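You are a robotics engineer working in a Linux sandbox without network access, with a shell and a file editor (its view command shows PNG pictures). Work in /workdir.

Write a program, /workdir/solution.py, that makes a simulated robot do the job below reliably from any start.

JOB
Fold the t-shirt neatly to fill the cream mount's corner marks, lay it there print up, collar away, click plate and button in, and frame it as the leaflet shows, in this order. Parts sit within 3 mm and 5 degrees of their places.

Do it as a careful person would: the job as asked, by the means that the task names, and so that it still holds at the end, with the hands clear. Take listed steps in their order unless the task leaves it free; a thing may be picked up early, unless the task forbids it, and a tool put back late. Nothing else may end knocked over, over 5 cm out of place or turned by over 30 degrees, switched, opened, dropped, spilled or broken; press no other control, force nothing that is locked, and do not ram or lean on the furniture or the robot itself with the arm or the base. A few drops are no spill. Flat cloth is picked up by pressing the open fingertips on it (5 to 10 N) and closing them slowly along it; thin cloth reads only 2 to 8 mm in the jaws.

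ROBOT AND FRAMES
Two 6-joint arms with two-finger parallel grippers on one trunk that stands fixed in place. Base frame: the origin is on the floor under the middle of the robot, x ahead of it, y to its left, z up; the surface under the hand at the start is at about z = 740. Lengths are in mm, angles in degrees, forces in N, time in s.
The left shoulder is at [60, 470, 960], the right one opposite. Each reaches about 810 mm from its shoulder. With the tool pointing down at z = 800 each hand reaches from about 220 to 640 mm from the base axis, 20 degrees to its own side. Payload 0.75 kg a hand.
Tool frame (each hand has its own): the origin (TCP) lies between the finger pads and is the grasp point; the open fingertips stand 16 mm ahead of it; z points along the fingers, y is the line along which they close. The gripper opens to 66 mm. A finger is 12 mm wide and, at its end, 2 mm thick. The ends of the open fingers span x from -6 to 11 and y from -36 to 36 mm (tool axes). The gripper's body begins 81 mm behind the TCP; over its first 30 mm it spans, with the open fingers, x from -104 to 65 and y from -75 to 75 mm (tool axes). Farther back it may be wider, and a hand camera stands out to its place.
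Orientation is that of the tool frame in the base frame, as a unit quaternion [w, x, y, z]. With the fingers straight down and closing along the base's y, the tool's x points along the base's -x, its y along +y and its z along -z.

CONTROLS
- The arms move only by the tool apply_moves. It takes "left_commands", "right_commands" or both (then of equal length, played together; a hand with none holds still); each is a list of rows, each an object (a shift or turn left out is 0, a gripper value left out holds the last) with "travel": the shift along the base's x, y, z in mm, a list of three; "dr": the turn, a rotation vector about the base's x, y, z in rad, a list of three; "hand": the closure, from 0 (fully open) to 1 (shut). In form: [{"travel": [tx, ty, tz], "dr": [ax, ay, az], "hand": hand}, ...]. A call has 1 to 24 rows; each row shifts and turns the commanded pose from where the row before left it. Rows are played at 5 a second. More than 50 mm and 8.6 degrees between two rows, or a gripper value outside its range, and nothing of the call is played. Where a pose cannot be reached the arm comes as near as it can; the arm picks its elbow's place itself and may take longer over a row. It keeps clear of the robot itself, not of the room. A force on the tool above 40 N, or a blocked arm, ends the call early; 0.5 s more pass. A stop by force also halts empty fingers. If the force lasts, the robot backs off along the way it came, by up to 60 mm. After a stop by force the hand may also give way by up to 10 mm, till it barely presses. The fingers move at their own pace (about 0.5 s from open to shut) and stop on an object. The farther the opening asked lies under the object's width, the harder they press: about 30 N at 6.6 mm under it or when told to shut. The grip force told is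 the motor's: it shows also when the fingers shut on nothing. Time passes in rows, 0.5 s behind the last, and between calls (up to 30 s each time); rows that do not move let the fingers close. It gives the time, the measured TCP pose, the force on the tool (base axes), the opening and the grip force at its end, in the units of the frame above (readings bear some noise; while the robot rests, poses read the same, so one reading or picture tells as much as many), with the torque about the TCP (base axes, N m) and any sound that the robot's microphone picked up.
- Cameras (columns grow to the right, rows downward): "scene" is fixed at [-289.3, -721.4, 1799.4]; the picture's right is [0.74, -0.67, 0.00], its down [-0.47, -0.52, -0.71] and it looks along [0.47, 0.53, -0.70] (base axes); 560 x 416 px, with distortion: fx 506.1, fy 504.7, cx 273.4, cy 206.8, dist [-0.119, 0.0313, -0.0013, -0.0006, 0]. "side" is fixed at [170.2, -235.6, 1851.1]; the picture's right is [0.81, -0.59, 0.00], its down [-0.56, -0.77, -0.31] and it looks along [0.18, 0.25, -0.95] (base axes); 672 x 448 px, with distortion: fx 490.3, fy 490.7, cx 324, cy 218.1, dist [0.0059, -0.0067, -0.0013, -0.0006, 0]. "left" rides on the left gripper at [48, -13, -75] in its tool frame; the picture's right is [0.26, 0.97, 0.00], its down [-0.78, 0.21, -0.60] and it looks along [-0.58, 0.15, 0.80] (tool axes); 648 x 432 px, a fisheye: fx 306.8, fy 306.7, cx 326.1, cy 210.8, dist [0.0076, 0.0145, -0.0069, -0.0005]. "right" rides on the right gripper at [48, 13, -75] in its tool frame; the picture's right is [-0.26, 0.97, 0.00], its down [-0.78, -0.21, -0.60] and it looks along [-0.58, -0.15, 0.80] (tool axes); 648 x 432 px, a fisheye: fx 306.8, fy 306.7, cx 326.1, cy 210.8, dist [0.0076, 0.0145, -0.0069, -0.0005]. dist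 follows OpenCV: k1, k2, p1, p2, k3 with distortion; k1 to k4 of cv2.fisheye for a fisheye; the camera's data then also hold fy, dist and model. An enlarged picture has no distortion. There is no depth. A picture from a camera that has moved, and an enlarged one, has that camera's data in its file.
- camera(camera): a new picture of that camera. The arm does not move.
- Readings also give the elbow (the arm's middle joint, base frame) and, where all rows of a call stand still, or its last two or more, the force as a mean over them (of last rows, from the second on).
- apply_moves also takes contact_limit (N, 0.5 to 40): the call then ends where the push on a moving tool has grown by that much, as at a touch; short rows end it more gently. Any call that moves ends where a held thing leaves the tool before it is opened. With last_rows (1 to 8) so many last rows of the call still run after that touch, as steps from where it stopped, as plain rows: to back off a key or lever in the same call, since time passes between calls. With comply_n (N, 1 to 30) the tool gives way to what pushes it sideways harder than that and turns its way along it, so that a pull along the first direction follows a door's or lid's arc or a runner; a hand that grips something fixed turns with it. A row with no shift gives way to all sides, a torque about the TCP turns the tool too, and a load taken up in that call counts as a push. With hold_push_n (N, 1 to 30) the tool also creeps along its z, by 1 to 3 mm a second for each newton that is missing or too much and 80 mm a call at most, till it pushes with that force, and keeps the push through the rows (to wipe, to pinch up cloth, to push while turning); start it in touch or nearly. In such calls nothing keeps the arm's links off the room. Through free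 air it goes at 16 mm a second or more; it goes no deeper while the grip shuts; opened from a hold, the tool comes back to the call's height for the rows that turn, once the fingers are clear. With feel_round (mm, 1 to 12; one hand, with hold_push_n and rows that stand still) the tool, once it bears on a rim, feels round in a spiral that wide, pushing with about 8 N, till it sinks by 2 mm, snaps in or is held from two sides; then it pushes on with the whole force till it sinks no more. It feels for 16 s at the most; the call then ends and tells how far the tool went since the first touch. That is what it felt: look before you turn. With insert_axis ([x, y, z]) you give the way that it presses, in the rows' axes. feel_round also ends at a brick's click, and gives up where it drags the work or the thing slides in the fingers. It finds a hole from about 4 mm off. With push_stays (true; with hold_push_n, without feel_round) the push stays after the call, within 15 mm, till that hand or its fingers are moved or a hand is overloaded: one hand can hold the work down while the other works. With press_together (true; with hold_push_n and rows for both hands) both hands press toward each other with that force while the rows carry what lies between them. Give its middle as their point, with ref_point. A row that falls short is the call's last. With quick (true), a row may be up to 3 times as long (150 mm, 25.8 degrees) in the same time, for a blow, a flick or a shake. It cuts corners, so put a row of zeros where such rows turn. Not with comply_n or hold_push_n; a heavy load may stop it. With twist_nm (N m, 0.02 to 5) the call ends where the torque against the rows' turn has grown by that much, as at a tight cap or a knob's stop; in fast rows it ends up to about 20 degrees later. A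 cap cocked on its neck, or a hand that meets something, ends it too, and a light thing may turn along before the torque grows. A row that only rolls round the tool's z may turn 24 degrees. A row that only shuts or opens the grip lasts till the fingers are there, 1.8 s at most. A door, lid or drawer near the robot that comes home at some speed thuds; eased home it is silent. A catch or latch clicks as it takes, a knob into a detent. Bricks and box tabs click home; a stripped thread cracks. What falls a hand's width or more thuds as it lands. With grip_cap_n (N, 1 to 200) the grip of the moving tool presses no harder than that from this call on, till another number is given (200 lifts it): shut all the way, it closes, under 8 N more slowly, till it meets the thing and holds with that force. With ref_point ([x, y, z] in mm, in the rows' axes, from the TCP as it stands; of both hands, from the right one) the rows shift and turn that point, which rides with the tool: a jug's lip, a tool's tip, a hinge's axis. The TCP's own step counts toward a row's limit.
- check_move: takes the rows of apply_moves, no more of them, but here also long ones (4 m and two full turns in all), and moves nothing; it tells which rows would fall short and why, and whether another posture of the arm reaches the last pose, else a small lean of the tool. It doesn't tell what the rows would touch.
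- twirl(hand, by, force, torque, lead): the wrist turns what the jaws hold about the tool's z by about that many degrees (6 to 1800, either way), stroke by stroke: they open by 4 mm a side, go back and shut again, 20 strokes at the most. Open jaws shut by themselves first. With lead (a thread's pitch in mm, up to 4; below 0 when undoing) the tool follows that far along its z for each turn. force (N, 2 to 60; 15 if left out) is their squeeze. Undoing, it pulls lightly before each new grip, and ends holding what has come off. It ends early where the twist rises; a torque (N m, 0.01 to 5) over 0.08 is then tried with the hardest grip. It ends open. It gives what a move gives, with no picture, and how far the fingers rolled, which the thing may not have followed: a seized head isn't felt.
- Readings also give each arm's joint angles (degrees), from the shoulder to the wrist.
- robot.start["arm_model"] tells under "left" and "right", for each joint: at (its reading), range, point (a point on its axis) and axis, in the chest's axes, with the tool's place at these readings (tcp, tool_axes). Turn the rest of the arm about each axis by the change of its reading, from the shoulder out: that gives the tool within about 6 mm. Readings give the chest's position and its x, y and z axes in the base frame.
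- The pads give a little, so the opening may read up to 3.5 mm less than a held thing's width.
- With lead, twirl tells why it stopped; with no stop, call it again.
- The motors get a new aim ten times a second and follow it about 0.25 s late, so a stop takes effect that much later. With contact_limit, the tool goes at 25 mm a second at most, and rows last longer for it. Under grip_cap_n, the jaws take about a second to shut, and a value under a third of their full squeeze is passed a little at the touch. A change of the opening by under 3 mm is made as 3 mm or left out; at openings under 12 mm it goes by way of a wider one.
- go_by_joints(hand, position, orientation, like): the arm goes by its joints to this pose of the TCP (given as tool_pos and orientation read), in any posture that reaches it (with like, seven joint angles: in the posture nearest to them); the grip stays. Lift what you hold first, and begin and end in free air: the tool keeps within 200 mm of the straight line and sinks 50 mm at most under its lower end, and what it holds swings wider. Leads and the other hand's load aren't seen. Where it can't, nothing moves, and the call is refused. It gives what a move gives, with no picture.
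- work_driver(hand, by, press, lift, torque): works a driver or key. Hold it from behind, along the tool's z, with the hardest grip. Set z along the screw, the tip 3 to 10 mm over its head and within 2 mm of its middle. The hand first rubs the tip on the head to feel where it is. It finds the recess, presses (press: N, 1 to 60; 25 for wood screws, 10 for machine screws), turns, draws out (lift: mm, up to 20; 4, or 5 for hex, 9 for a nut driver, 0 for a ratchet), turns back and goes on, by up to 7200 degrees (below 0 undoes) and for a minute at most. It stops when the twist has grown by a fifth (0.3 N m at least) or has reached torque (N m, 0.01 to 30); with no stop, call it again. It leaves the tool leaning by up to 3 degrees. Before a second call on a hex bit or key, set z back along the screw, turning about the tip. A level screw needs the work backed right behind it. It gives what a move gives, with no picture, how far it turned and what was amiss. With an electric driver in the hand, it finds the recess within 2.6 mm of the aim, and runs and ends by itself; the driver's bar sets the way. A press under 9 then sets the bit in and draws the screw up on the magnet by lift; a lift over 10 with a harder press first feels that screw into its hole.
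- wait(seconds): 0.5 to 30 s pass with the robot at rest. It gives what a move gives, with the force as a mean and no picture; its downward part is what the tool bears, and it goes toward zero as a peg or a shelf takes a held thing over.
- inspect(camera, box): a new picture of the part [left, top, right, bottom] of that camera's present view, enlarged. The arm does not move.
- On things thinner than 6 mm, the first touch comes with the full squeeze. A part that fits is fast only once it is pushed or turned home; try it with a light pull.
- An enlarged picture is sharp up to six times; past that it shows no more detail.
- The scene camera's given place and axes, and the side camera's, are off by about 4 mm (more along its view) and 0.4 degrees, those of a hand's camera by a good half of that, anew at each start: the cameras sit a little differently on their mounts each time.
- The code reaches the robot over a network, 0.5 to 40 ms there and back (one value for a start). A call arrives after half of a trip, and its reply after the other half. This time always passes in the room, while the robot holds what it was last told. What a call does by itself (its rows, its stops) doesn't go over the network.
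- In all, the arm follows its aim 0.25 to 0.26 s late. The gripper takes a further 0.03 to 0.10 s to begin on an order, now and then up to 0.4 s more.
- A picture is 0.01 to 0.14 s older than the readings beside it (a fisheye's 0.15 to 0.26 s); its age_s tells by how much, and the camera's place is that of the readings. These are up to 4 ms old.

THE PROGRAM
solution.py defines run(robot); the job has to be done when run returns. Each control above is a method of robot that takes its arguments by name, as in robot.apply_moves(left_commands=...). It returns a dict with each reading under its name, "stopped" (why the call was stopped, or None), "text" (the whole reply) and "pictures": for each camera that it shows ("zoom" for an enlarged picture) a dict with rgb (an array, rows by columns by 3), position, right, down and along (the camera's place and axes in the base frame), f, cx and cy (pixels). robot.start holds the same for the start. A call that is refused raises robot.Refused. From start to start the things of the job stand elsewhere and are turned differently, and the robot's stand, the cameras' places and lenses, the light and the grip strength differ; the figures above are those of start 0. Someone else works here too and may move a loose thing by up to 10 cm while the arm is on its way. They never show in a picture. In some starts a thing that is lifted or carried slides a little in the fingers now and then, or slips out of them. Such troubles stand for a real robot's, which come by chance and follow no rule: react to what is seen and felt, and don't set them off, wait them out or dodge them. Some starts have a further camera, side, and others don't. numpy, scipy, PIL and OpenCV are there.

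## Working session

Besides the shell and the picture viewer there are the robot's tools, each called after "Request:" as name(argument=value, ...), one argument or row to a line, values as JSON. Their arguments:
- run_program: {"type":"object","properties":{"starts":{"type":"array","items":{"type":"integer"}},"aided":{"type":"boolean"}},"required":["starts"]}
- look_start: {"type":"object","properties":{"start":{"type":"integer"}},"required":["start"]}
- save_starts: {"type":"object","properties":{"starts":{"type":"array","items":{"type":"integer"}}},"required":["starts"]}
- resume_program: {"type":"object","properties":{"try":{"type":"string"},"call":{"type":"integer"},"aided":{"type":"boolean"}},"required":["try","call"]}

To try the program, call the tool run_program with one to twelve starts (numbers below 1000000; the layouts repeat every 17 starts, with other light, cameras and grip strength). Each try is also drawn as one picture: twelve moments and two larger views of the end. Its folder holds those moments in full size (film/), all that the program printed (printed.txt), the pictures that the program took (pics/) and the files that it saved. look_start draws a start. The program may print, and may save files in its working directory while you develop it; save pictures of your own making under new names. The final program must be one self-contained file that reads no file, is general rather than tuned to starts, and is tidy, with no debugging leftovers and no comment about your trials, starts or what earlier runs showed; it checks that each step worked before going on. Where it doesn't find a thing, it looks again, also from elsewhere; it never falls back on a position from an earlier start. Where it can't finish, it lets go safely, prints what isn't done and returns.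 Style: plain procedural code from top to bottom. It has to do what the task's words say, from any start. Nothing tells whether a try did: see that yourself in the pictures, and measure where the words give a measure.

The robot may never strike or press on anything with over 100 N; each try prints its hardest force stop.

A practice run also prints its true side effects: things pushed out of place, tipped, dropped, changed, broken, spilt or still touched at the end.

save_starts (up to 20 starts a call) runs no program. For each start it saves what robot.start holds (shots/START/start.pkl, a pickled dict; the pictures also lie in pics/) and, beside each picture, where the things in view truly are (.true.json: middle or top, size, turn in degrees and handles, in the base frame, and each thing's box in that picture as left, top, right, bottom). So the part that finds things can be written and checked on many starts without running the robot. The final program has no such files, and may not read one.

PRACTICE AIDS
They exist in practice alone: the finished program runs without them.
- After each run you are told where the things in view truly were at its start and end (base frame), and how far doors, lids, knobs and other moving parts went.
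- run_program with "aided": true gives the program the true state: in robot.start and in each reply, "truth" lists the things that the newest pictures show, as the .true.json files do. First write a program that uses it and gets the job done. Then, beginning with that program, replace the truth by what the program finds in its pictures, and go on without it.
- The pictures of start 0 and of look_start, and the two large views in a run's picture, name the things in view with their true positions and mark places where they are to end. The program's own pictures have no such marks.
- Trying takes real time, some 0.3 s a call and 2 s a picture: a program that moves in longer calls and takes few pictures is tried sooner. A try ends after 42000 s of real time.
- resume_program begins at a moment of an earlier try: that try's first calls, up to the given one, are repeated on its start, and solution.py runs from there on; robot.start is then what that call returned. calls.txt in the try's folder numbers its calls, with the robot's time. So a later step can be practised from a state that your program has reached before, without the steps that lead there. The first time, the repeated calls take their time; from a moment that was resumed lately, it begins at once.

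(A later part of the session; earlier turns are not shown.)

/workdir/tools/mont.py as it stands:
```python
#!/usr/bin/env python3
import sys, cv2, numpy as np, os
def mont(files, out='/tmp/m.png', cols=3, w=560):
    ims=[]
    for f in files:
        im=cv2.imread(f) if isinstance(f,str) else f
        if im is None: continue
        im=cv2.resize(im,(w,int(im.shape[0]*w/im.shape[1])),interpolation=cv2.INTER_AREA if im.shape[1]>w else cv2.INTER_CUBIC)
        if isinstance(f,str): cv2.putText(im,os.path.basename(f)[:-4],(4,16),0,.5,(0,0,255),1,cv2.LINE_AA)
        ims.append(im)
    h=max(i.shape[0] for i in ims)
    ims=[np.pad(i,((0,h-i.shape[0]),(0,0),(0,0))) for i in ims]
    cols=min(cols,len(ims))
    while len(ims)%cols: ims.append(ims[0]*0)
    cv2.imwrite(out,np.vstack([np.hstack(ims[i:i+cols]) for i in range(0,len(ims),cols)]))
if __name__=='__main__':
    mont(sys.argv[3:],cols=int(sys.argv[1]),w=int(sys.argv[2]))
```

View /tmp/m.png

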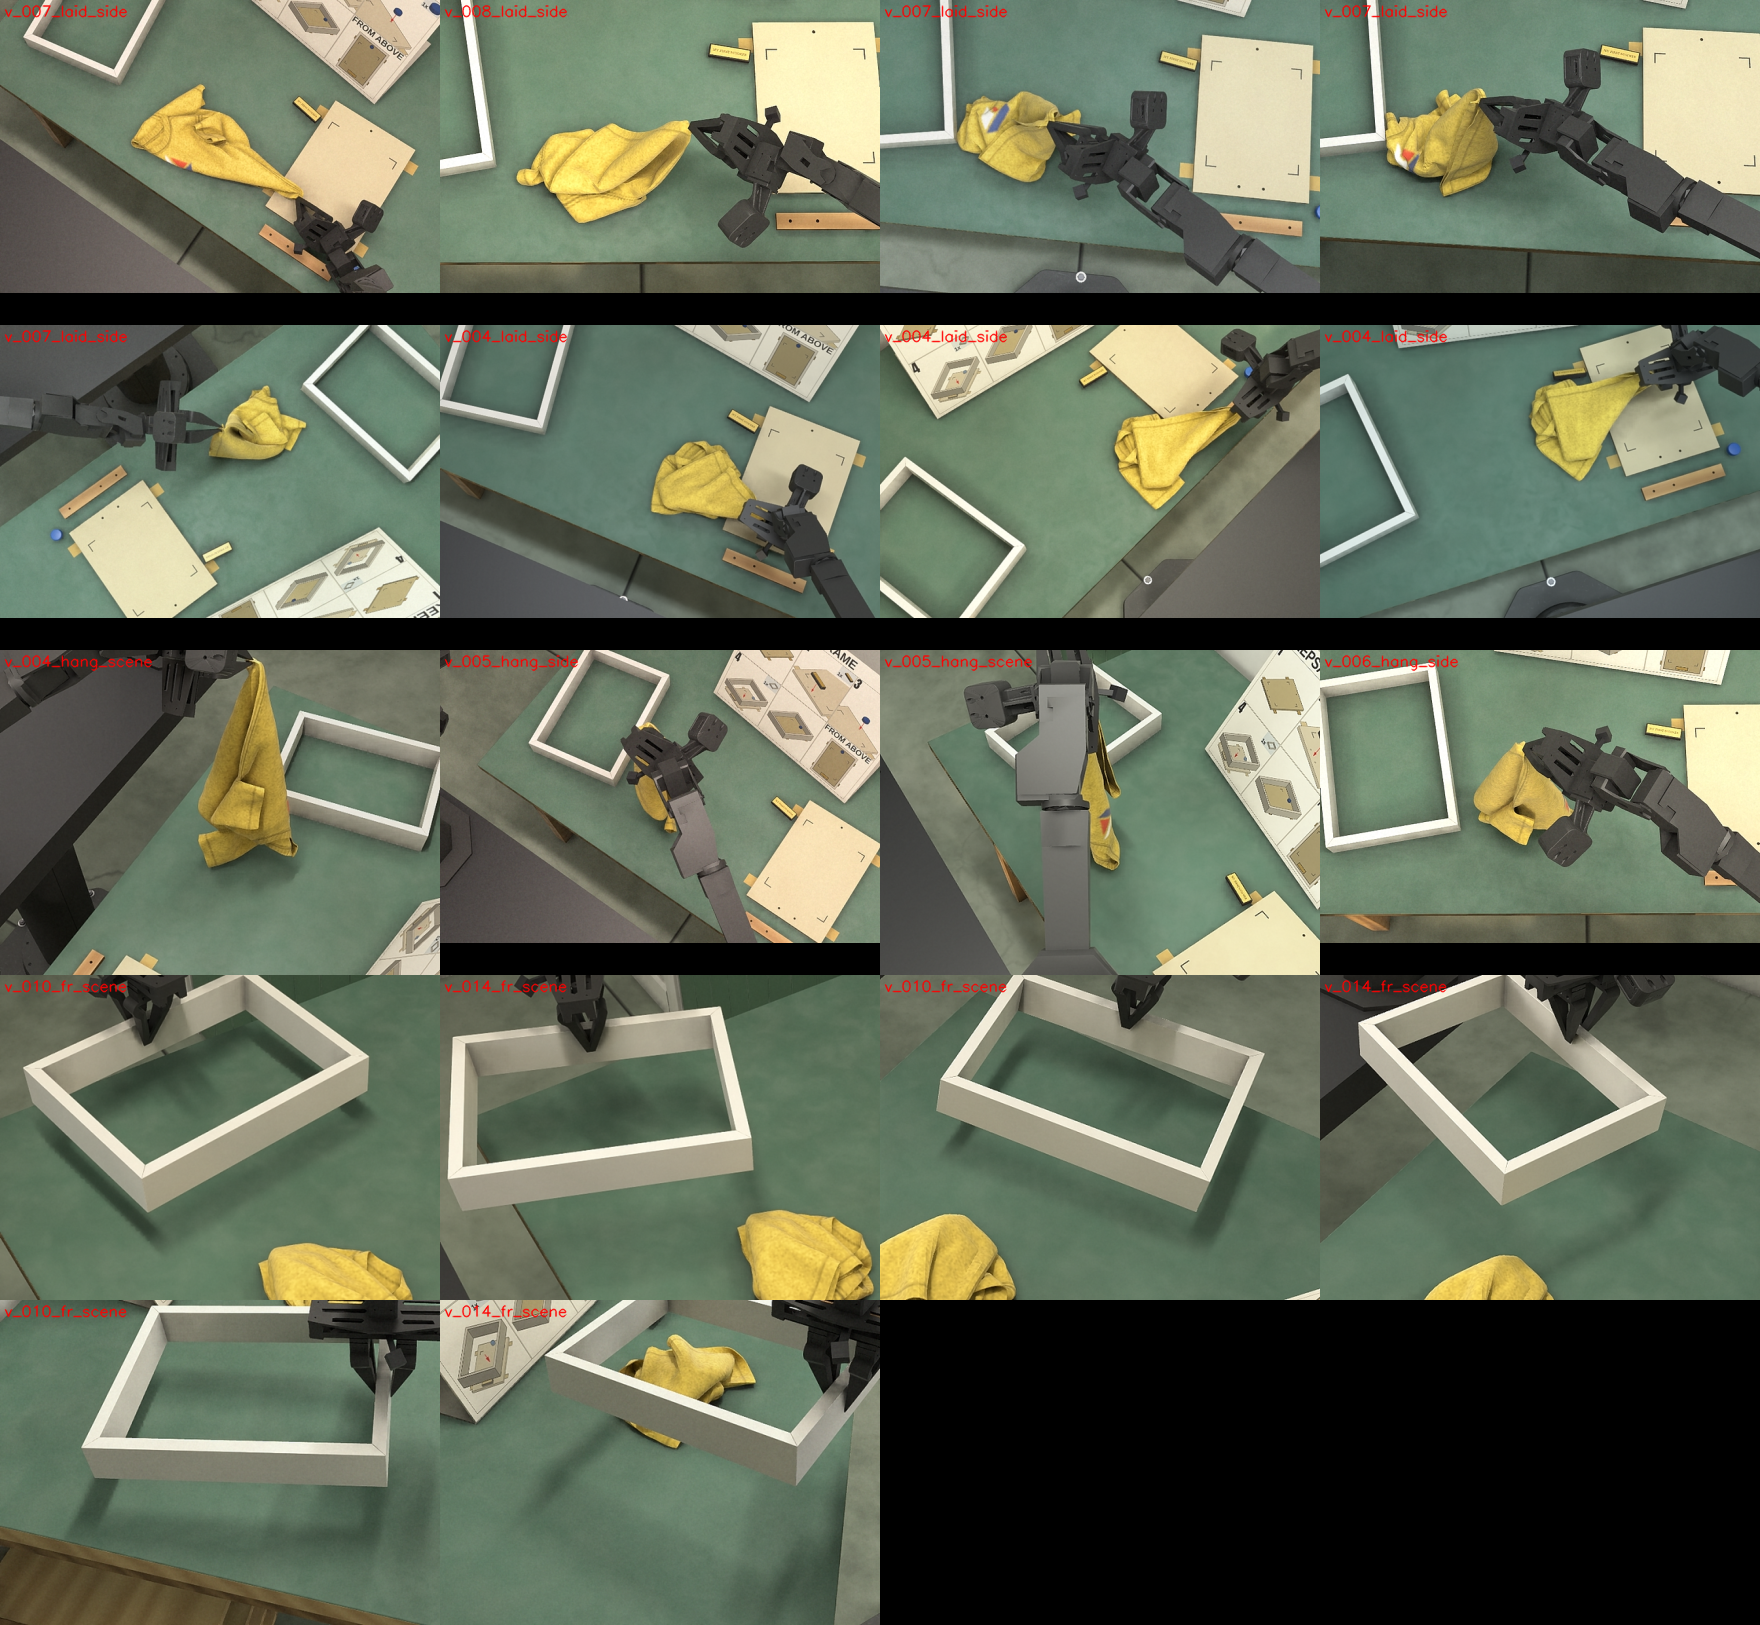

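```bash
cd /workdir; ls; ls dev tools runs | head -120; cat dev/base.py
```

```text
__pycache__
dev
pics
runs
shots
solution.py
start0
tools
dev:
an.py
base.py
devtools.py
geo.py

runs:
002_start11
003_start11
005_start11
006_start11
006_start28
007_start28
008_start1
008_start103
008_start120
008_start137
008_start154
008_start171
008_start18
008_start188
008_start35
008_start52
008_start69
008_start86
009_start1
009_start103
009_start120
009_start137
009_start154
009_start171
009_start18
009_start35
009_start52
009_start69
009_start86

tools:
b
mont.py
v
import numpy as np
import cv2
from types import SimpleNamespace
from scipy.spatial.transform import Rotation as Rot

HANDS = ('left', 'right')
TABLE = 740.0
TIP = 16.0
UP = np.array([0.0, 0.0, 1.0])
UPPER_ARM, FOREARM, WRIST = 305.9, 300.0, 199.8
S = SimpleNamespace(cmd={}, grip={}, now={}, shoulder={})
robot = None


def vec(*a):
    return np.array(a, float)


def unit(v):
    return np.asarray(v, float) / max(np.linalg.norm(v), 1e-9)


def turn(rotvec):
    return Rot.from_rotvec(rotvec).as_matrix()


def rotvec(R):
    return Rot.from_matrix(R).as_rotvec()


def pose(hand):
    w, x, y, z = S.now[hand + '_orientation']
    return np.array(S.now[hand + '_tool_pos'], float), Rot.from_quat([x, y, z, w]).as_matrix()


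def force(hand):
    return np.array(S.now[hand + '_contact_force'], float)


def gap(hand):
    return S.now[hand + '_finger_gap']


def note(reply):
    S.now.update({k: v for k, v in reply.items() if k != 'pictures'})
    return reply


def begin(r):
    global robot
    robot = r
    note(r.start)
    for h in HANDS:
        S.cmd[h] = pose(h)
        S.grip[h] = 1 - gap(h) / 66
        S.shoulder[h] = vec(60, 470 if h == 'left' else -470, 960)


def attitude(yaw=0.0, lean=(0.0, 0.0)):
    """Fingers down, turned by yaw from closing along y, tips leaning toward lean (degrees, in x and y)."""
    R = turn(UP * np.radians(yaw)) @ np.diag([-1.0, 1.0, -1.0])
    return turn(np.radians([lean[1], -lean[0], 0.0])) @ R


def joints(hand, p, R):
    """Joint angles for a tool pose, or None out of reach."""
    w = p - WRIST * R[:, 2] - S.shoulder[hand]
    r, d = np.hypot(w[0], w[1]), np.linalg.norm(w)
    if d > UPPER_ARM + FOREARM - 1 or d < 80:
        return None
    az = np.arctan2(w[1], w[0])
    upper = np.arctan2(r, w[2]) - np.arccos((UPPER_ARM ** 2 + d * d - FOREARM ** 2) / (2 * UPPER_ARM * d))
    fore = np.arctan2(r - UPPER_ARM * np.sin(upper), w[2] - UPPER_ARM * np.cos(upper))
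    M = (turn(UP * az) @ turn([0, fore, 0])).T @ R
    roll, pitch, spin = Rot.from_matrix(M).as_euler('ZYZ', degrees=True)
    q2 = np.degrees(upper) - 11.3
    return vec(np.degrees(az), q2, np.degrees(fore) - q2, roll, pitch, spin)


def reachable(hand, p, R, margin=3.0):
    q = joints(hand, p, R)
    return q is not None and q[1] < 70 - margin and 11.3 + 4 * margin < q[2] < 175 and 8 < q[4] < 126 - margin and abs(q[5]) < 175 - margin


def outward(hand, p):
    return unit((np.asarray(p, float) - S.shoulder[hand])[:2])


def lean_for(hand, tip, yaw=0.0, least=0):
    """The most upright attitude with which the fingertips reach this point."""
    for a in range(least, 76, 2):
        R = attitude(yaw, a * outward(hand, tip))
        if reachable(hand, tip - TIP * R[:, 2], R):
            return R
    return None


def within_reach(hand, tip, R):
    """The attitude, leant outward as little as the reach to this point asks for."""
    o = outward(hand, tip)
    for a in range(0, 100):
        leant = turn(np.radians(a) * vec(o[1], -o[0], 0)) @ R
        if reachable(hand, tip - TIP * leant[:, 2], leant):
            return leant
    return R


def tip_of(hand):
    p, R = pose(hand)
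    return p + TIP * R[:, 2]


def play(paths, **options):
    """Plays lists of (position, attitude, closure), one entry a row, for one hand or both."""
    n = max(len(v) for v in paths.values())
    for k in range(0, n, 24):
        args = {}
        for h, path in paths.items():
            rows = []
            for i in range(k, min(n, k + 24)):
                p, R, g = path[min(i, len(path) - 1)]
                p0, R0 = S.cmd[h]
                rows.append({'travel': (p - p0).tolist(), 'dr': rotvec(R @ R0.T).tolist(), 'hand': float(np.clip(g, 0, 1))})
                S.cmd[h], S.grip[h] = (p, R), g
            args[h + '_commands'] = rows
        reply = note(robot.apply_moves(**args, **options))
        cut = reply['stopped'] or 'out of reach' in reply['text']
        if cut or 'hold_push_n' in options:
            for h in paths:
                S.cmd[h] = pose(h)
        if cut:
            break
    return reply


def way(tip=None, R=None, opening=None, speed=200.0, rows=1):
    return SimpleNamespace(tip=tip, R=R, opening=opening, speed=speed, rows=rows)


def plan(legs):
    """Rows for legs of fingertip waypoints; each leg is a dict by hand, and the hands keep in step."""
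    hands = [h for h in HANDS if any(h in leg for leg in legs)]
    at = {h: (S.cmd[h][0] + TIP * S.cmd[h][1][:, 2], S.cmd[h][1], S.grip[h]) for h in hands}
    paths = {h: [] for h in hands}
    for leg in legs:
        to, n = dict(at), 1
        for h, w in leg.items():
            t0, R0, g0 = at[h]
            to[h] = (t0 if w.tip is None else np.asarray(w.tip, float), R0 if w.R is None else w.R,
                     g0 if w.opening is None else 1 - w.opening / 66)
            angle = np.degrees(np.linalg.norm(rotvec(to[h][1] @ R0.T)))
            n = max(n, w.rows, int(np.ceil(np.linalg.norm(to[h][0] - t0) * 5 / w.speed - 1e-6)), int(np.ceil(angle / 8.4)))
        for h in hands:
            (t0, R0, g0), (t1, R1, g1) = at[h], to[h]
            for s in np.arange(1, n + 1) / n:
                t = t0 + s * (t1 - t0)
                R = within_reach(h, t, turn(s * rotvec(R1 @ R0.T)) @ R0)
                paths[h].append((t - TIP * R[:, 2], R, g0 + s * (g1 - g0)))
        at = to
    return split_rows(paths)


def split_rows(paths):
    last = {h: (*S.cmd[h], S.grip[h]) for h in paths}
    out = {h: [] for h in paths}
    for row in zip(*paths.values()):
        row = dict(zip(paths, row))
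        turns = {h: rotvec(row[h][1] @ last[h][1].T) for h in paths}
        n = int(max(max(np.linalg.norm(row[h][0] - last[h][0]) / 49.5, np.degrees(np.linalg.norm(turns[h])) / 8.5) for h in paths)) + 1
        for h in paths:
            (p0, R0, g0), (p1, _, g1) = last[h], row[h]
            out[h] += [(p0 + s * (p1 - p0), turn(s * turns[h]) @ R0, g0 + s * (g1 - g0)) for s in np.arange(1, n + 1) / n]
        last = row
    return out


def go(hand, *ways, **options):
    return play(plan([{hand: w} for w in ways]), **options)


def go_both(*legs, **options):
    return play(plan([dict(zip(HANDS, leg)) for leg in legs]), **options)


def project(c, P):
    d = np.asarray(P, float) - c['position']
    x, y, z = d @ c['right'], d @ c['down'], d @ c['along']
    k = c.get('dist')
    if c.get('model') == 'fisheye':
        r = np.maximum(np.hypot(x, y), 1e-9)
        t = np.arctan2(r, z)
        g = t * (1 + k[0] * t ** 2 + k[1] * t ** 4 + k[2] * t ** 6 + k[3] * t ** 8) / r
        u, v = x * g, y * g
    else:
        z = np.maximum(z, 1e-3)
        u, v = x / z, y / z
        if k is not None:
            r2 = np.minimum(u * u + v * v, 1.5)
            g = 1 + k[0] * r2 + k[1] * r2 ** 2 + k[4] * r2 ** 3
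            u, v = u * g + 2 * k[2] * u * v + k[3] * (r2 + 2 * u * u), v * g + k[2] * (r2 + 2 * v * v) + 2 * k[3] * u * v
    return np.stack([c['f'] * u + c['cx'], c.get('fy', c['f']) * v + c['cy']], -1)


def rays(c, uv):
    uv = np.asarray(uv, float)
    n = ((uv - (c['cx'], c['cy'])) / (c['f'], c.get('fy', c['f']))).reshape(-1, 1, 2)
    k = c.get('dist')
    if c.get('model') == 'fisheye':
        td = np.maximum(np.linalg.norm(n, axis=-1, keepdims=True), 1e-9)
        t = td.copy()
        for _ in range(8):
            t = td / (1 + k[0] * t ** 2 + k[1] * t ** 4 + k[2] * t ** 6 + k[3] * t ** 8)
        d = np.concatenate([n / td * np.sin(t), np.cos(t)], -1)
    else:
        if k is not None:
            n = cv2.undistortPoints(n, np.eye(3), np.asarray(k, float))
        d = np.concatenate([n, np.ones_like(n[..., :1])], -1)
    d = d.reshape(uv.shape[:-1] + (3,)) @ np.array([c['right'], c['down'], c['along']])
    return d / np.linalg.norm(d, axis=-1, keepdims=True)


def on_plane(c, uv, z):
    d = rays(c, uv)
    return c['position'] + d * ((z - c['position'][2]) / d[..., 2:])


def picture(camera):
    return robot.camera(camera=camera)['pictures'][camera]
```

```bash
cd /workdir; cat dev/devtools.py; cat tools/b; cat dev/an.py; cat /tmp/pnp.py; cat /tmp/jfit.py
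```

```text
# ---- development harness
import pickle, time, os, sys, glob, copy, json
class Logged:
    def __init__(s, r, n=0):
        s.r, s.n, s.start, s.Refused = r, n, r.start, r.Refused
        s.t0 = time.time(); s.pending = False
        s.log = open('log.txt', 'w')
    def flush(s):
        if s.pending:
            os.makedirs('state', exist_ok=True)
            pickle.dump({k: v for k, v in vars(S).items()}, open('state/%d.pkl' % s.n, 'wb'))
    def __getattr__(s, name):
        f = getattr(s.r, name)
        def call(**k):
            s.flush()
            t = time.time(); rep = f(**k); s.n += 1; s.pending = True
            o = {a: (len(b) if a.endswith('commands') else b) for a, b in k.items()}
            line = '#%d %s %s real %.1f/%.0f' % (s.n, name, o, time.time() - t, time.time() - s.t0)
            if 'time_s' in rep:
                line += ' t=%.1f' % rep['time_s']
                for h in HANDS:
                    if h + '_commands' in k or name == 'wait':
                        line += ' | %s %s F%s gap %.1f' % (h[0], rep[h + '_tool_pos'], rep[h + '_contact_force'], rep[h + '_finger_gap'])
                extra = [l for l in rep['text'].split('\n') if not l.startswith(('time_s', 'left_', 'right_', 'chest')) and 'joints allow' not in l]
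                line += ' ' + str(extra) if extra else ''
            if rep.get('stopped'): line += ' STOP ' + str(rep['stopped'])
            s.log.write(line + '\n'); s.log.flush()
            os.makedirs('shots', exist_ok=True)
            for c, p in rep.get('pictures', {}).items():
                q = dict(p); q['rgb'] = cv2.imencode('.jpg', p['rgb'][:, :, ::-1], [cv2.IMWRITE_JPEG_QUALITY, 97])[1]
                pickle.dump({'cam': q, 'name': k.get('camera'), 'zoom': c == 'zoom', 'now': {a: b for a, b in S.now.items() if a not in ('text', 'arm_model')}, 'truth': rep.get('truth')}, open('shots/%d.pkl' % s.n, 'wb'))
            if rep.get('truth'): S.truth = {**getattr(S, 'truth', {}), **{t['name'].split()[-1]: t for t in rep['truth']}}
            return rep
        return call
def say(*a):
    robot.log.write(' '.join(str(x) for x in a) + '\n'); robot.log.flush()
def dev_begin(r, run=None, call=0):
    global robot
    np.set_printoptions(precision=1, suppress=True, linewidth=200)
    if run is None:
        begin(Logged(r))
    else:
        robot = Logged(r, call)
        vars(S).update(pickle.load(open('/workdir/runs/%s/state/%d.pkl' % (run, call), 'rb')))
    if r.start.get('truth'): S.truth = {**getattr(S, 'truth', {}), **{t['name'].split()[-1]: t for t in r.start['truth']}}
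def snap(name, cam='side', centre=(480, 0, 760), half=300):
    c = S.cams[cam]
    P = np.array(centre, float) + half * np.array([[1, 1, 0], [1, -1, 0], [-1, 1, 0], [-1, -1, 0]]) * .75
    uv = project(c, P); h, w = S.sizes[cam]
    box = [int(max(0, uv[:, 0].min())), int(max(0, uv[:, 1].min())), int(min(w, uv[:, 0].max())), int(min(h, uv[:, 1].max()))]
    p = robot.inspect(camera=cam, box=box)['pictures']['zoom']
    cv2.imwrite('v_%03d_%s_%s.png' % (robot.n, name, cam), p['rgb'][:, :, ::-1])
    return p
def keep_cams():
    S.cams = {k: {a: b for a, b in v.items() if a != 'rgb'} for k, v in robot.start['pictures'].items()}
    S.sizes = {k: v['rgb'].shape[:2] for k, v in robot.start['pictures'].items()}
def shirt():
    t = S.truth['t-shirt']; say('shirt', {k: t.get(k) for k in ('centre', 'own_corners', 'neck', 'lies_open', 'top_z')}); return t

def start_no():
    return int(os.getcwd().split('start')[-1].split('_')[0])

def layout_truth():
    th = {}
    for f in glob.glob('/workdir/shots/%d/pics/*.true.json' % (start_no() % 17)):
        for t in json.load(open(f))['things']: th[t['name'].split()[-1]] = t
    S.truth = {**th, **getattr(S, 'truth', {})}
#!/bin/bash
# usage: tools/b exp.py  (experiment on stdin if no file)
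cd /workdir
cat dev/base.py $(ls dev/p_*.py 2>/dev/null) dev/devtools.py > solution.py
cat >> solution.py
python3 -m py_compile solution.py && date
import sys, pickle, glob, os, json, numpy as np, cv2
sys.path[:0]=['/workdir/dev','/workdir/tools']
np.set_printoptions(precision=1, suppress=True, linewidth=200)
from mont import mont
for f in ['/workdir/dev/base.py']+sorted(glob.glob('/workdir/dev/p_*.py')): exec(compile(open(f).read(),f,'exec'))
for h in HANDS: S.shoulder[h]=vec(60,470 if h=='left' else -470,960)
def shot(run,n):
    d=pickle.load(open(f'/workdir/runs/{run}/shots/{n}.pkl','rb'))
    c=d['cam']; c['rgb']=np.ascontiguousarray(cv2.imdecode(c['rgb'],1)[:,:,::-1]); c['_now']=d['now']; c['_name']=d['name']; c['_zoom']=d['zoom']; c['_truth']=d['truth']
    return c
def ortho_(c,x0,x1,y0,y1,z,res=1.0):
    X,Y=np.meshgrid(np.arange(x1,x0,-res),np.arange(y1,y0,-res),indexing='ij')
    uv=project(c,np.stack([X,Y,X*0+z],-1)).astype(np.float32)
    return cv2.remap(c['rgb'],uv[...,0],uv[...,1],cv2.INTER_LINEAR)
def bgr(a): return np.ascontiguousarray(a[:,:,::-1])
def truth_of(s):
    th={}
    for f in glob.glob(f'/workdir/shots/{s%17}/pics/*.true.json'):
        for t in json.load(open(f))['things']: th[t['name'].split()[-1]]=t
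    return th
def say(*a): print(*a)
exec(open('/workdir/dev/an.py').read())
from scipy.optimize import least_squares
MH=np.array([137.3,97.0])
HOLES=np.array([[-119.4,20],[-119.4,-20],[119.4,0],[-177.4,55],[-177.4,15],[-177.4,-65]])
def sample(img,uv):
    uv=uv.astype(np.float32); sh=uv.shape[:-1]
    return cv2.remap(img,uv[...,0].reshape(sh[0],-1),uv[...,1].reshape(sh[0],-1),cv2.INTER_LINEAR,borderValue=np.nan).reshape(sh)
def moved(c,x):
    R=turn(x[3:6]); d=dict(c); d['position']=c['position']+x[:3]
    for k in('right','down','along'): d[k]=R@c[k]
    return d
def seg(a,b,n): 
    t=np.linspace(0.06,.94,n)[:,None]; return np.array(a)*(1-t)+np.array(b)*t, np.tile(unit(np.array(b)-a),(n,1))
def model(MH):
    P,D,K=[],[],[]
    cs=[(1,1),(-1,1),(-1,-1),(1,-1)]
    for i in range(4):
        p,d=seg(MH*cs[i],MH*cs[(i+1)%4],24); P+=[p];D+=[d];K+=[0]*24
        m=np.array([90.3,76.2])*cs[i]
        for e in ([-15*cs[i][0],0],[0,-15*cs[i][1]]):
            p,d=seg(m+np.array(e)*.2,m+e,4); P+=[p];D+=[d];K+=[1]*4
    return np.vstack(P),np.vstack(D),np.array(K)
def fit(c,M,x,MH=MH,dbg=None):
    g=cv2.GaussianBlur(c['rgb'][...,0].astype(np.float32),(0,0),.7)
    dark=cv2.dilate(cv2.morphologyEx((c['rgb'].max(2)<62).astype(np.uint8),cv2.MORPH_OPEN,np.ones((11,11))),np.ones((7,7)))
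    g[dark>0]=np.nan
    P,D,K=model(MH); P=np.c_[P,0*K]+M; D=np.c_[D,0*K]; O=np.cross(D,UP); H=np.c_[HOLES,np.zeros(6)]+M
    for it,reach in enumerate([40,25,12,6,4,3]):
        cc=moved(c,x); uv=project(cc,P); t=project(cc,P+D)-uv; n=np.c_[t[:,1],-t[:,0]]; n/=np.linalg.norm(n,axis=1)[:,None]
        n*=np.sign(((project(cc,P+O)-uv)*n).sum(1))[:,None]
        s=np.arange(-reach-3,reach+3.1,.5); pr=sample(g,uv[:,None]+s[None,:,None]*n[:,None])
        sc=np.where(K[:,None]==0,pr[:,4:-8]-pr[:,8:-4],np.minimum(pr[:,:-12],pr[:,12:])-pr[:,6:-6]); sc=np.nan_to_num(sc)
        k=np.clip(sc.argmax(1),1,sc.shape[1]-2); i=np.arange(len(k)); a,b,d=sc[i,k-1],sc[i,k],sc[i,k+1]
        off=s[6:-6][k]+.25*np.clip((a-d)/(a-2*b+d-1e-6),-2,2); ok=(b>20)&((K==0)|(it>1))
        obs=uv+off[:,None]*n
        hp=[]
        if it>1:
          for h in H:
            u=project(cc,h); r=np.linalg.norm(project(cc,h+[0,2.3,0])-u); w=int(r+reach+2); x0,y0=int(u[0])-w,int(u[1])-w
            if x0<0 or y0<0 or x0+2*w>=g.shape[1] or y0+2*w>=g.shape[0]: continue
            p=g[y0:y0+2*w+1,x0:x0+2*w+1]
            if np.isnan(p).any(): continue
            md=np.median(p); 
            if p.min()>.75*md: continue
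            wt=np.clip((md-p)/(md-p.min())-.3,0,.4); yy,xx=np.mgrid[:2*w+1,:2*w+1]
            hp.append((h,np.array([x0+(wt*xx).sum()/wt.sum(),y0+(wt*yy).sum()/wt.sum()])))
        def res(x):
            cc=moved(c,x); r=((project(cc,P[ok])-obs[ok])*n[ok]).sum(1)
            rh=[2*(project(cc,h)-u) for h,u in hp]
            return np.concatenate([r]+rh+[x[:3]/(10 if it<2 else 50),x[3:]/(.05 if it<2 else .3)])
        o=least_squares(res,x,loss='cauchy',f_scale=reach/6,x_scale=[1,1,1,.005,.005,.005]); x=o.x
    if dbg is not None:
        im=bgr(c['rgb'])
        for u in project(moved(c,x),np.vstack([P,H])): cv2.circle(im,tuple(np.round(u).astype(int)),1,(0,0,255),-1)
        dbg.append(im)
    r=res(x)[:ok.sum()]
    return x,np.median(abs(r)),(abs(r)<1).sum(),len(hp),(P[ok],obs[ok],K[ok],hp)
if __name__=='__main__':
  out=[]
  for s in [1,18,52,86,103,120,137,154,171,188]:
    run=f'008_start{s}'; dbg=[]
    M=vec(510.4,-252.6,749)
    for n in (2,11):
        c=shot(run,n); x,e,k,nh,(P,obs,K,hp)=fit(c,M,np.zeros(6)); cc=moved(c,x); Q=on_plane(cc,obs,749)-M
        if s in(1,18,52): print(s,n,'fixed',(on_plane(c,project(cc,M),749)-M),e.round(2),k,nh,[np.median(Q[(K==0)&(abs(P[:,a]-M[a]-sg*MH[a])<.1),a]).round(1) for a in(0,1) for sg in(1,-1)])
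    for n in list(range(21,58,2))+[60,62,64]:
        c=shot(run,n); h=c['_name']; S.now=c['_now']; p,R=pose(h)
        x,e,k,nh,_=fit(c,M,np.zeros(6),dbg=dbg); Rd=turn(x[3:]); pt=c['position']+x[:3]+Rd@(p-c['position'])
        out.append((s,n,h,p,R,x,pt-p,e,k,nh,S.now[h+'_joint angles'],S.now[h+'_contact_force']))
        if s in(1,18): print(s,n,h[0],'dTCP',pt-p,'rot base',np.degrees(x[3:]),'tool',np.degrees(R.T@x[3:]),'e %.2f'%e,k,nh,np.array(S.now[h+'_joint angles'])[[0,1,3,4,5,6]].round())
    if s==1: mont(dbg[:20],cols=5,w=360)
  pickle.dump(out,open('/tmp/pnp.pkl','wb'))
exec(open('/workdir/dev/an.py').read())
from scipy.optimize import least_squares
out=pickle.load(open('/tmp/pnp.pkl','rb'))
def axes(h,p,R):
    q=np.radians(joints(h,p,R)); s=S.shoulder[h]; A=turn(UP*q[0]); y=A[:,1]
    up=q[1]+np.radians(11.3); e=s+UPPER_ARM*(A@vec(np.sin(up),0,np.cos(up))); w=p-WRIST*R[:,2]
    F=A@turn([0,q[1]+q[2],0]); y5=F@turn(UP*q[3])[:,1]
    return [(s,UP),(s,y),(e,y),(w,F[:,2]),(w,y5),(w,R[:,2])]
def J(h,p,R):
    return np.array([np.r_[np.cross(a,p-o),a] for o,a in axes(h,p,R)]).T
for s in [1,18,52,86,103,120,137,154,171,188]:
    rows=[o for o in out if o[0]==s and o[2]=='right' and np.linalg.norm(o[6])<25 and o[8]>44]
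    A=[];b=[]
    for (_,n,h,p,R,x,dp,e,k,nh,q,F) in rows:
        Jm=J(h,p,R)*np.pi/180
        C=np.zeros((6,6)); C[:3,:3]=R; C[3:,3:]=R*np.pi/180
        W=np.r_[1,1,1,[57.3*3]*3][:,None]
        A.append(W*np.c_[Jm,C]); b.append(W[:,0]*np.r_[dp,x[3:]])
    A=np.vstack(A); b=np.concatenate(b); P=np.diag(np.r_[[.3]*6,[.3]*3,[3]*3])
    o=least_squares(lambda z:np.r_[A@z-b,P@z],np.zeros(12),loss='soft_l1'); r=(A@o.x-b).reshape(-1,6)
    print(s,len(rows),'dq',o.x[:6].round(2).tolist(),'cam',o.x[6:],'rms',np.sqrt((r**2).mean(0))/[1,1,1,3,3,3])
    if s==18: print(np.c_[[o[1] for o in rows],r/[1,1,1,3,3,3]])
    for (_,n,h,p,R,x,dp,e,k,nh,q,F) in [o for o in out if o[0]==s and o[1]==62]: print('    left',dp,np.degrees(R.T@x[3:]))
```

View /workdir/start0/pics/000_side.png

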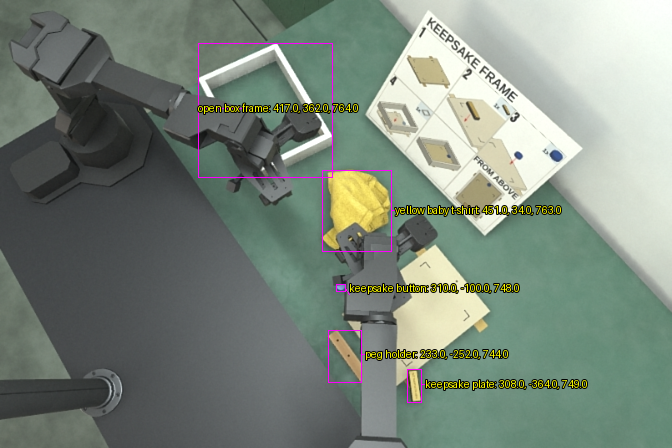

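```bash
cd /workdir; python3 - <<'E'
import json,glob
f=glob.glob('shots/11/pics/*side.true.json')[0]
d=json.load(open(f))
for k,v in d.items():
    if k!='things': print(k,v)
for t in d['things']: print(t)
E
ls runs/007_start28 runs/006_start28; cat runs/007_start28/log.txt | cut -c1-400; tail -40 solution.py
```

```text
time_s 0.0
{'name': 'yellow baby t-shirt', 'centre': [513.0, 73.0, 763.0], 'corners': [[412.0, 28.0, 748.0], [568.0, 6.0, 742.0], [588.0, 125.0, 748.0], [488.0, 177.0, 743.0]], 'top_z': 810.0, 'own_corners': [[569.0, 24.0, 775.0], [417.0, 22.0, 742.0], [499.0, 168.0, 741.0], [588.0, 41.0, 767.0]], 'lies_open': 0.25, 'neck': [579.0, 28.0, 742.0], 'box': [280, 190, 379, 268]}
{'name': 'open box frame', 'centre': [545.0, 365.0, 764.0], 'size': [221.0, 301.0, 48.0], 'yaw': 120.0, 'tilt': 0, 'foot_top_z': [740.0, 788.0], 'box': [83, 176, 276, 360]}
{'name': 'keepsake plate', 'centre': [546.0, -117.0, 748.0], 'size': [64.0, 20.0, 17.0], 'yaw': 103.0, 'tilt': 0, 'foot_top_z': [740.0, 757.0], 'box': [388, 172, 419, 196]}
{'name': 'keepsake button', 'centre': [343.0, -137.0, 748.0], 'size': [24.0, 24.0, 17.0], 'yaw': 35.0, 'tilt': 0, 'foot_top_z': [740.0, 757.0], 'box': [446, 265, 459, 277]}
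{'name': 'peg holder', 'centre': [333.0, -253.0, 744.0], 'size': [160.0, 24.0, 9.0], 'yaw': -90.0, 'tilt': 0, 'foot_top_z': [740.0, 749.0], 'box': [467, 236, 545, 276]}
runs/006_start28:
calls.txt
film
film.png
log.txt
pics
printed.txt
shots
solution.py
state
v_005_B_scene.png
v_008_A_scene.png
v_011_A_scene.png
v_013_up_scene.png
v_014_up_side.png

runs/007_start28:
calls.txt
film
film.png
log.txt
pics
printed.txt
shots
solution.py
state
v_014_up_scene.png
v_016_down_side.png
v_017_down_scene.png
v_019_flat_side.png
v_020_flat_scene.png
#13 apply_moves {'left_commands': 1, 'right_commands': 1} real 6.2/6 t=25.4 | l [478.0, 169.0, 1139.9] F[13.3, -10.6, 8.6] gap 2.3 | r [474.2, -80.3, 1137.8] F[2.8, 3.2, -1.2] gap 2.1
shirt {'centre': [486.0, 54.0, 961.0], 'own_corners': [[482.0, -72.0, 1120.0], [479.0, 159.0, 1136.0], [443.0, 190.0, 865.0], [485.0, -89.0, 857.0]], 'neck': [499.0, 52.0, 809.0], 'lies_open': 0.16, 'top_z': 1143.0}
#14 inspect {'camera': 'scene', 'box': [99, 93, 402, 329]} real 0.9/7
#15 apply_moves {'left_commands': 17, 'right_commands': 17} real 38.6/46 t=29.7 | l [313.9, 176.5, 779.3] F[1.7, -0.4, 1.2] gap 2.3 | r [311.4, -86.7, 783.3] F[1.5, 2.5, 2.3] gap 2.1
shirt {'centre': [474.0, 53.0, 748.0], 'own_corners': [[313.0, -71.0, 765.0], [319.0, 168.0, 774.0], [533.0, 191.0, 741.0], [560.0, -104.0, 748.0]], 'neck': [629.0, 46.0, 742.0], 'lies_open': 0.88, 'top_z': 782.0}
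#16 inspect {'camera': 'side', 'box': [238, 150, 472, 373]} real 1.2/47
#17 inspect {'camera': 'scene', 'box': [133, 147, 388, 361]} real 1.0/48
#18 apply_moves {'left_commands': 13, 'right_commands': 13} real 8.2/56 t=31.7 | l [281.2, 227.9, 844.9] F[1.1, -6.4, -4.4] gap 40.3 | r [279.2, -163.1, 853.7] F[3.5, 6.8, -4.4] gap 40.1 ["left hand out of reach, approached as far as the arm can: row 5 (row 5: the arm can't take that pose from this posture; short by 5.0 mm and 1.0 degrees)"]
shirt {'centre': [474.0, 48.0, 746.0], 'own_corners': [[312.0, -82.0, 747.0], [310.0, 131.0, 744.0], [529.0, 192.0, 741.0], [560.0, -104.0, 747.0]], 'neck': [628.0, 45.0, 742.0], 'lies_open': 0.88, 'top_z': 780.0}
#19 inspect {'camera': 'side', 'box': [254, 165, 454, 355]} real 0.7/57
#20 inspect {'camera': 'scene', 'box': [147, 158, 366, 340]} real 0.5/57
#21 wait {'seconds': 2} real 2.6/60 t=34.3 | l [281.1, 228.1, 844.9] F[1.7, -5.2, -4.2] gap 40.3 | r [279.0, -163.6, 853.7] F[2.5, 6.2, -4.6] gap 40.1
#22 wait {'seconds': 2} real 2.5/63 t=36.8 | l [281.2, 228.2, 845.0] F[1.1, -3.6, -3.6] gap 40.3 | r [279.0, -164.1, 853.7] F[2.0, 5.1, -5.1] gap 40.1
shirt {'centre': [474.0, 48.0, 746.0], 'own_corners': [[312.0, -82.0, 747.0], [310.0, 131.0, 744.0], [529.0, 192.0, 741.0], [560.0, -104.0, 747.0]], 'neck': [628.0, 45.0, 742.0], 'lies_open': 0.88, 'top_z': 780.0}
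def start_no():
    return int(os.getcwd().split('start')[-1].split('_')[0])

def layout_truth():
    th = {}
    for f in glob.glob('/workdir/shots/%d/pics/*.true.json' % (start_no() % 17)):
        for t in json.load(open(f))['things']: th[t['name'].split()[-1]] = t
    S.truth = {**th, **getattr(S, 'truth', {})}
def pinch(h,P,R,opening=36):
    P=vec(P[0],P[1],TABLE)
    go(h,way(P+[0,0,70],R,opening),way(P+[0,0,15]),way(P+[0,0,-5],speed=70),way(P+[0,0,-6],opening=0,rows=4),way(P+[0,0,-5]),way(P+[0,0,30]))
def run(r):
    dev_begin(r); keep_cams(); layout_truth(); t=shirt()
    v=start_no()//17
    go_both((way([250,520,1020],attitude(0)),way([300,-330,1020],attitude(0))))
    if v>=8:
        F=S.truth['frame']; c=np.array(F['centre']); a=np.radians(F['yaw']); ex=vec(np.cos(a),np.sin(a),0); ey=np.cross(UP,ex)
        if ex[1]<0: ex=-ex
        if ey[0]>0: ey=-ey
        P=c+ex*103.5 if v!=10 else c+ey*143.5
        n=ex if v!=10 else ey
        yaw=(np.degrees(np.arctan2(n[1],n[0]))-90+90)%180-90
        P[2]=788-(36 if v!=9 else 22)
        go('left',way(P+[0,0,100],attitude(yaw),45),way(P,speed=100),way(rows=1)); picture('left')
        go('left',way(opening=0)); picture('left'); robot.wait(seconds=.5)
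        go('left',way(P+[0,0,90],speed=60)); robot.wait(seconds=1); say(S.truth['frame']); picture('left'); snap('fr','scene',c,250)
        go('left',way(P+[-100,-100,160],speed=150),way(P+[-100,-100,160],attitude(yaw-30))); robot.wait(seconds=3); say(S.truth['frame']); picture('left'); snap('fr','scene',c+[-100,-100,100],250)
        return
    B=np.array(t['own_corners'][1])+[8,8,0]
    pinch('right',B,attitude(0))
    if v<5:
        yaw=[0,180,0,0,45][v]; R=attitude(yaw,(0,0)); x=430
        go('right',way([x,60,1000]),way([x,120,1185],R),way(rows=3)); shirt(); snap('hang','scene',[x,100,950],300); snap('hang','side',[x,100,950],300)
        if v==2: go('right',way([x,190,1150]),way([x,100,1000]),way([x,-200,775]))
        elif v==3: go('right',way([x,190,1150]),way([x,100,1000]),way([x,-60,880]))
        else: go('right',way([x,150,1130]),way([x,-200,775]))
    elif v==5: go('right',way([400,-50,800]),way([400,-230,790]))
    elif v==6: go('right',way([350,-20,900]),way([300,-230,850]))
    elif v==7: go('right',way([450,0,900]),way([520,-260,800]))
    shirt(); snap('laid','side',[450,0,750],300)
```

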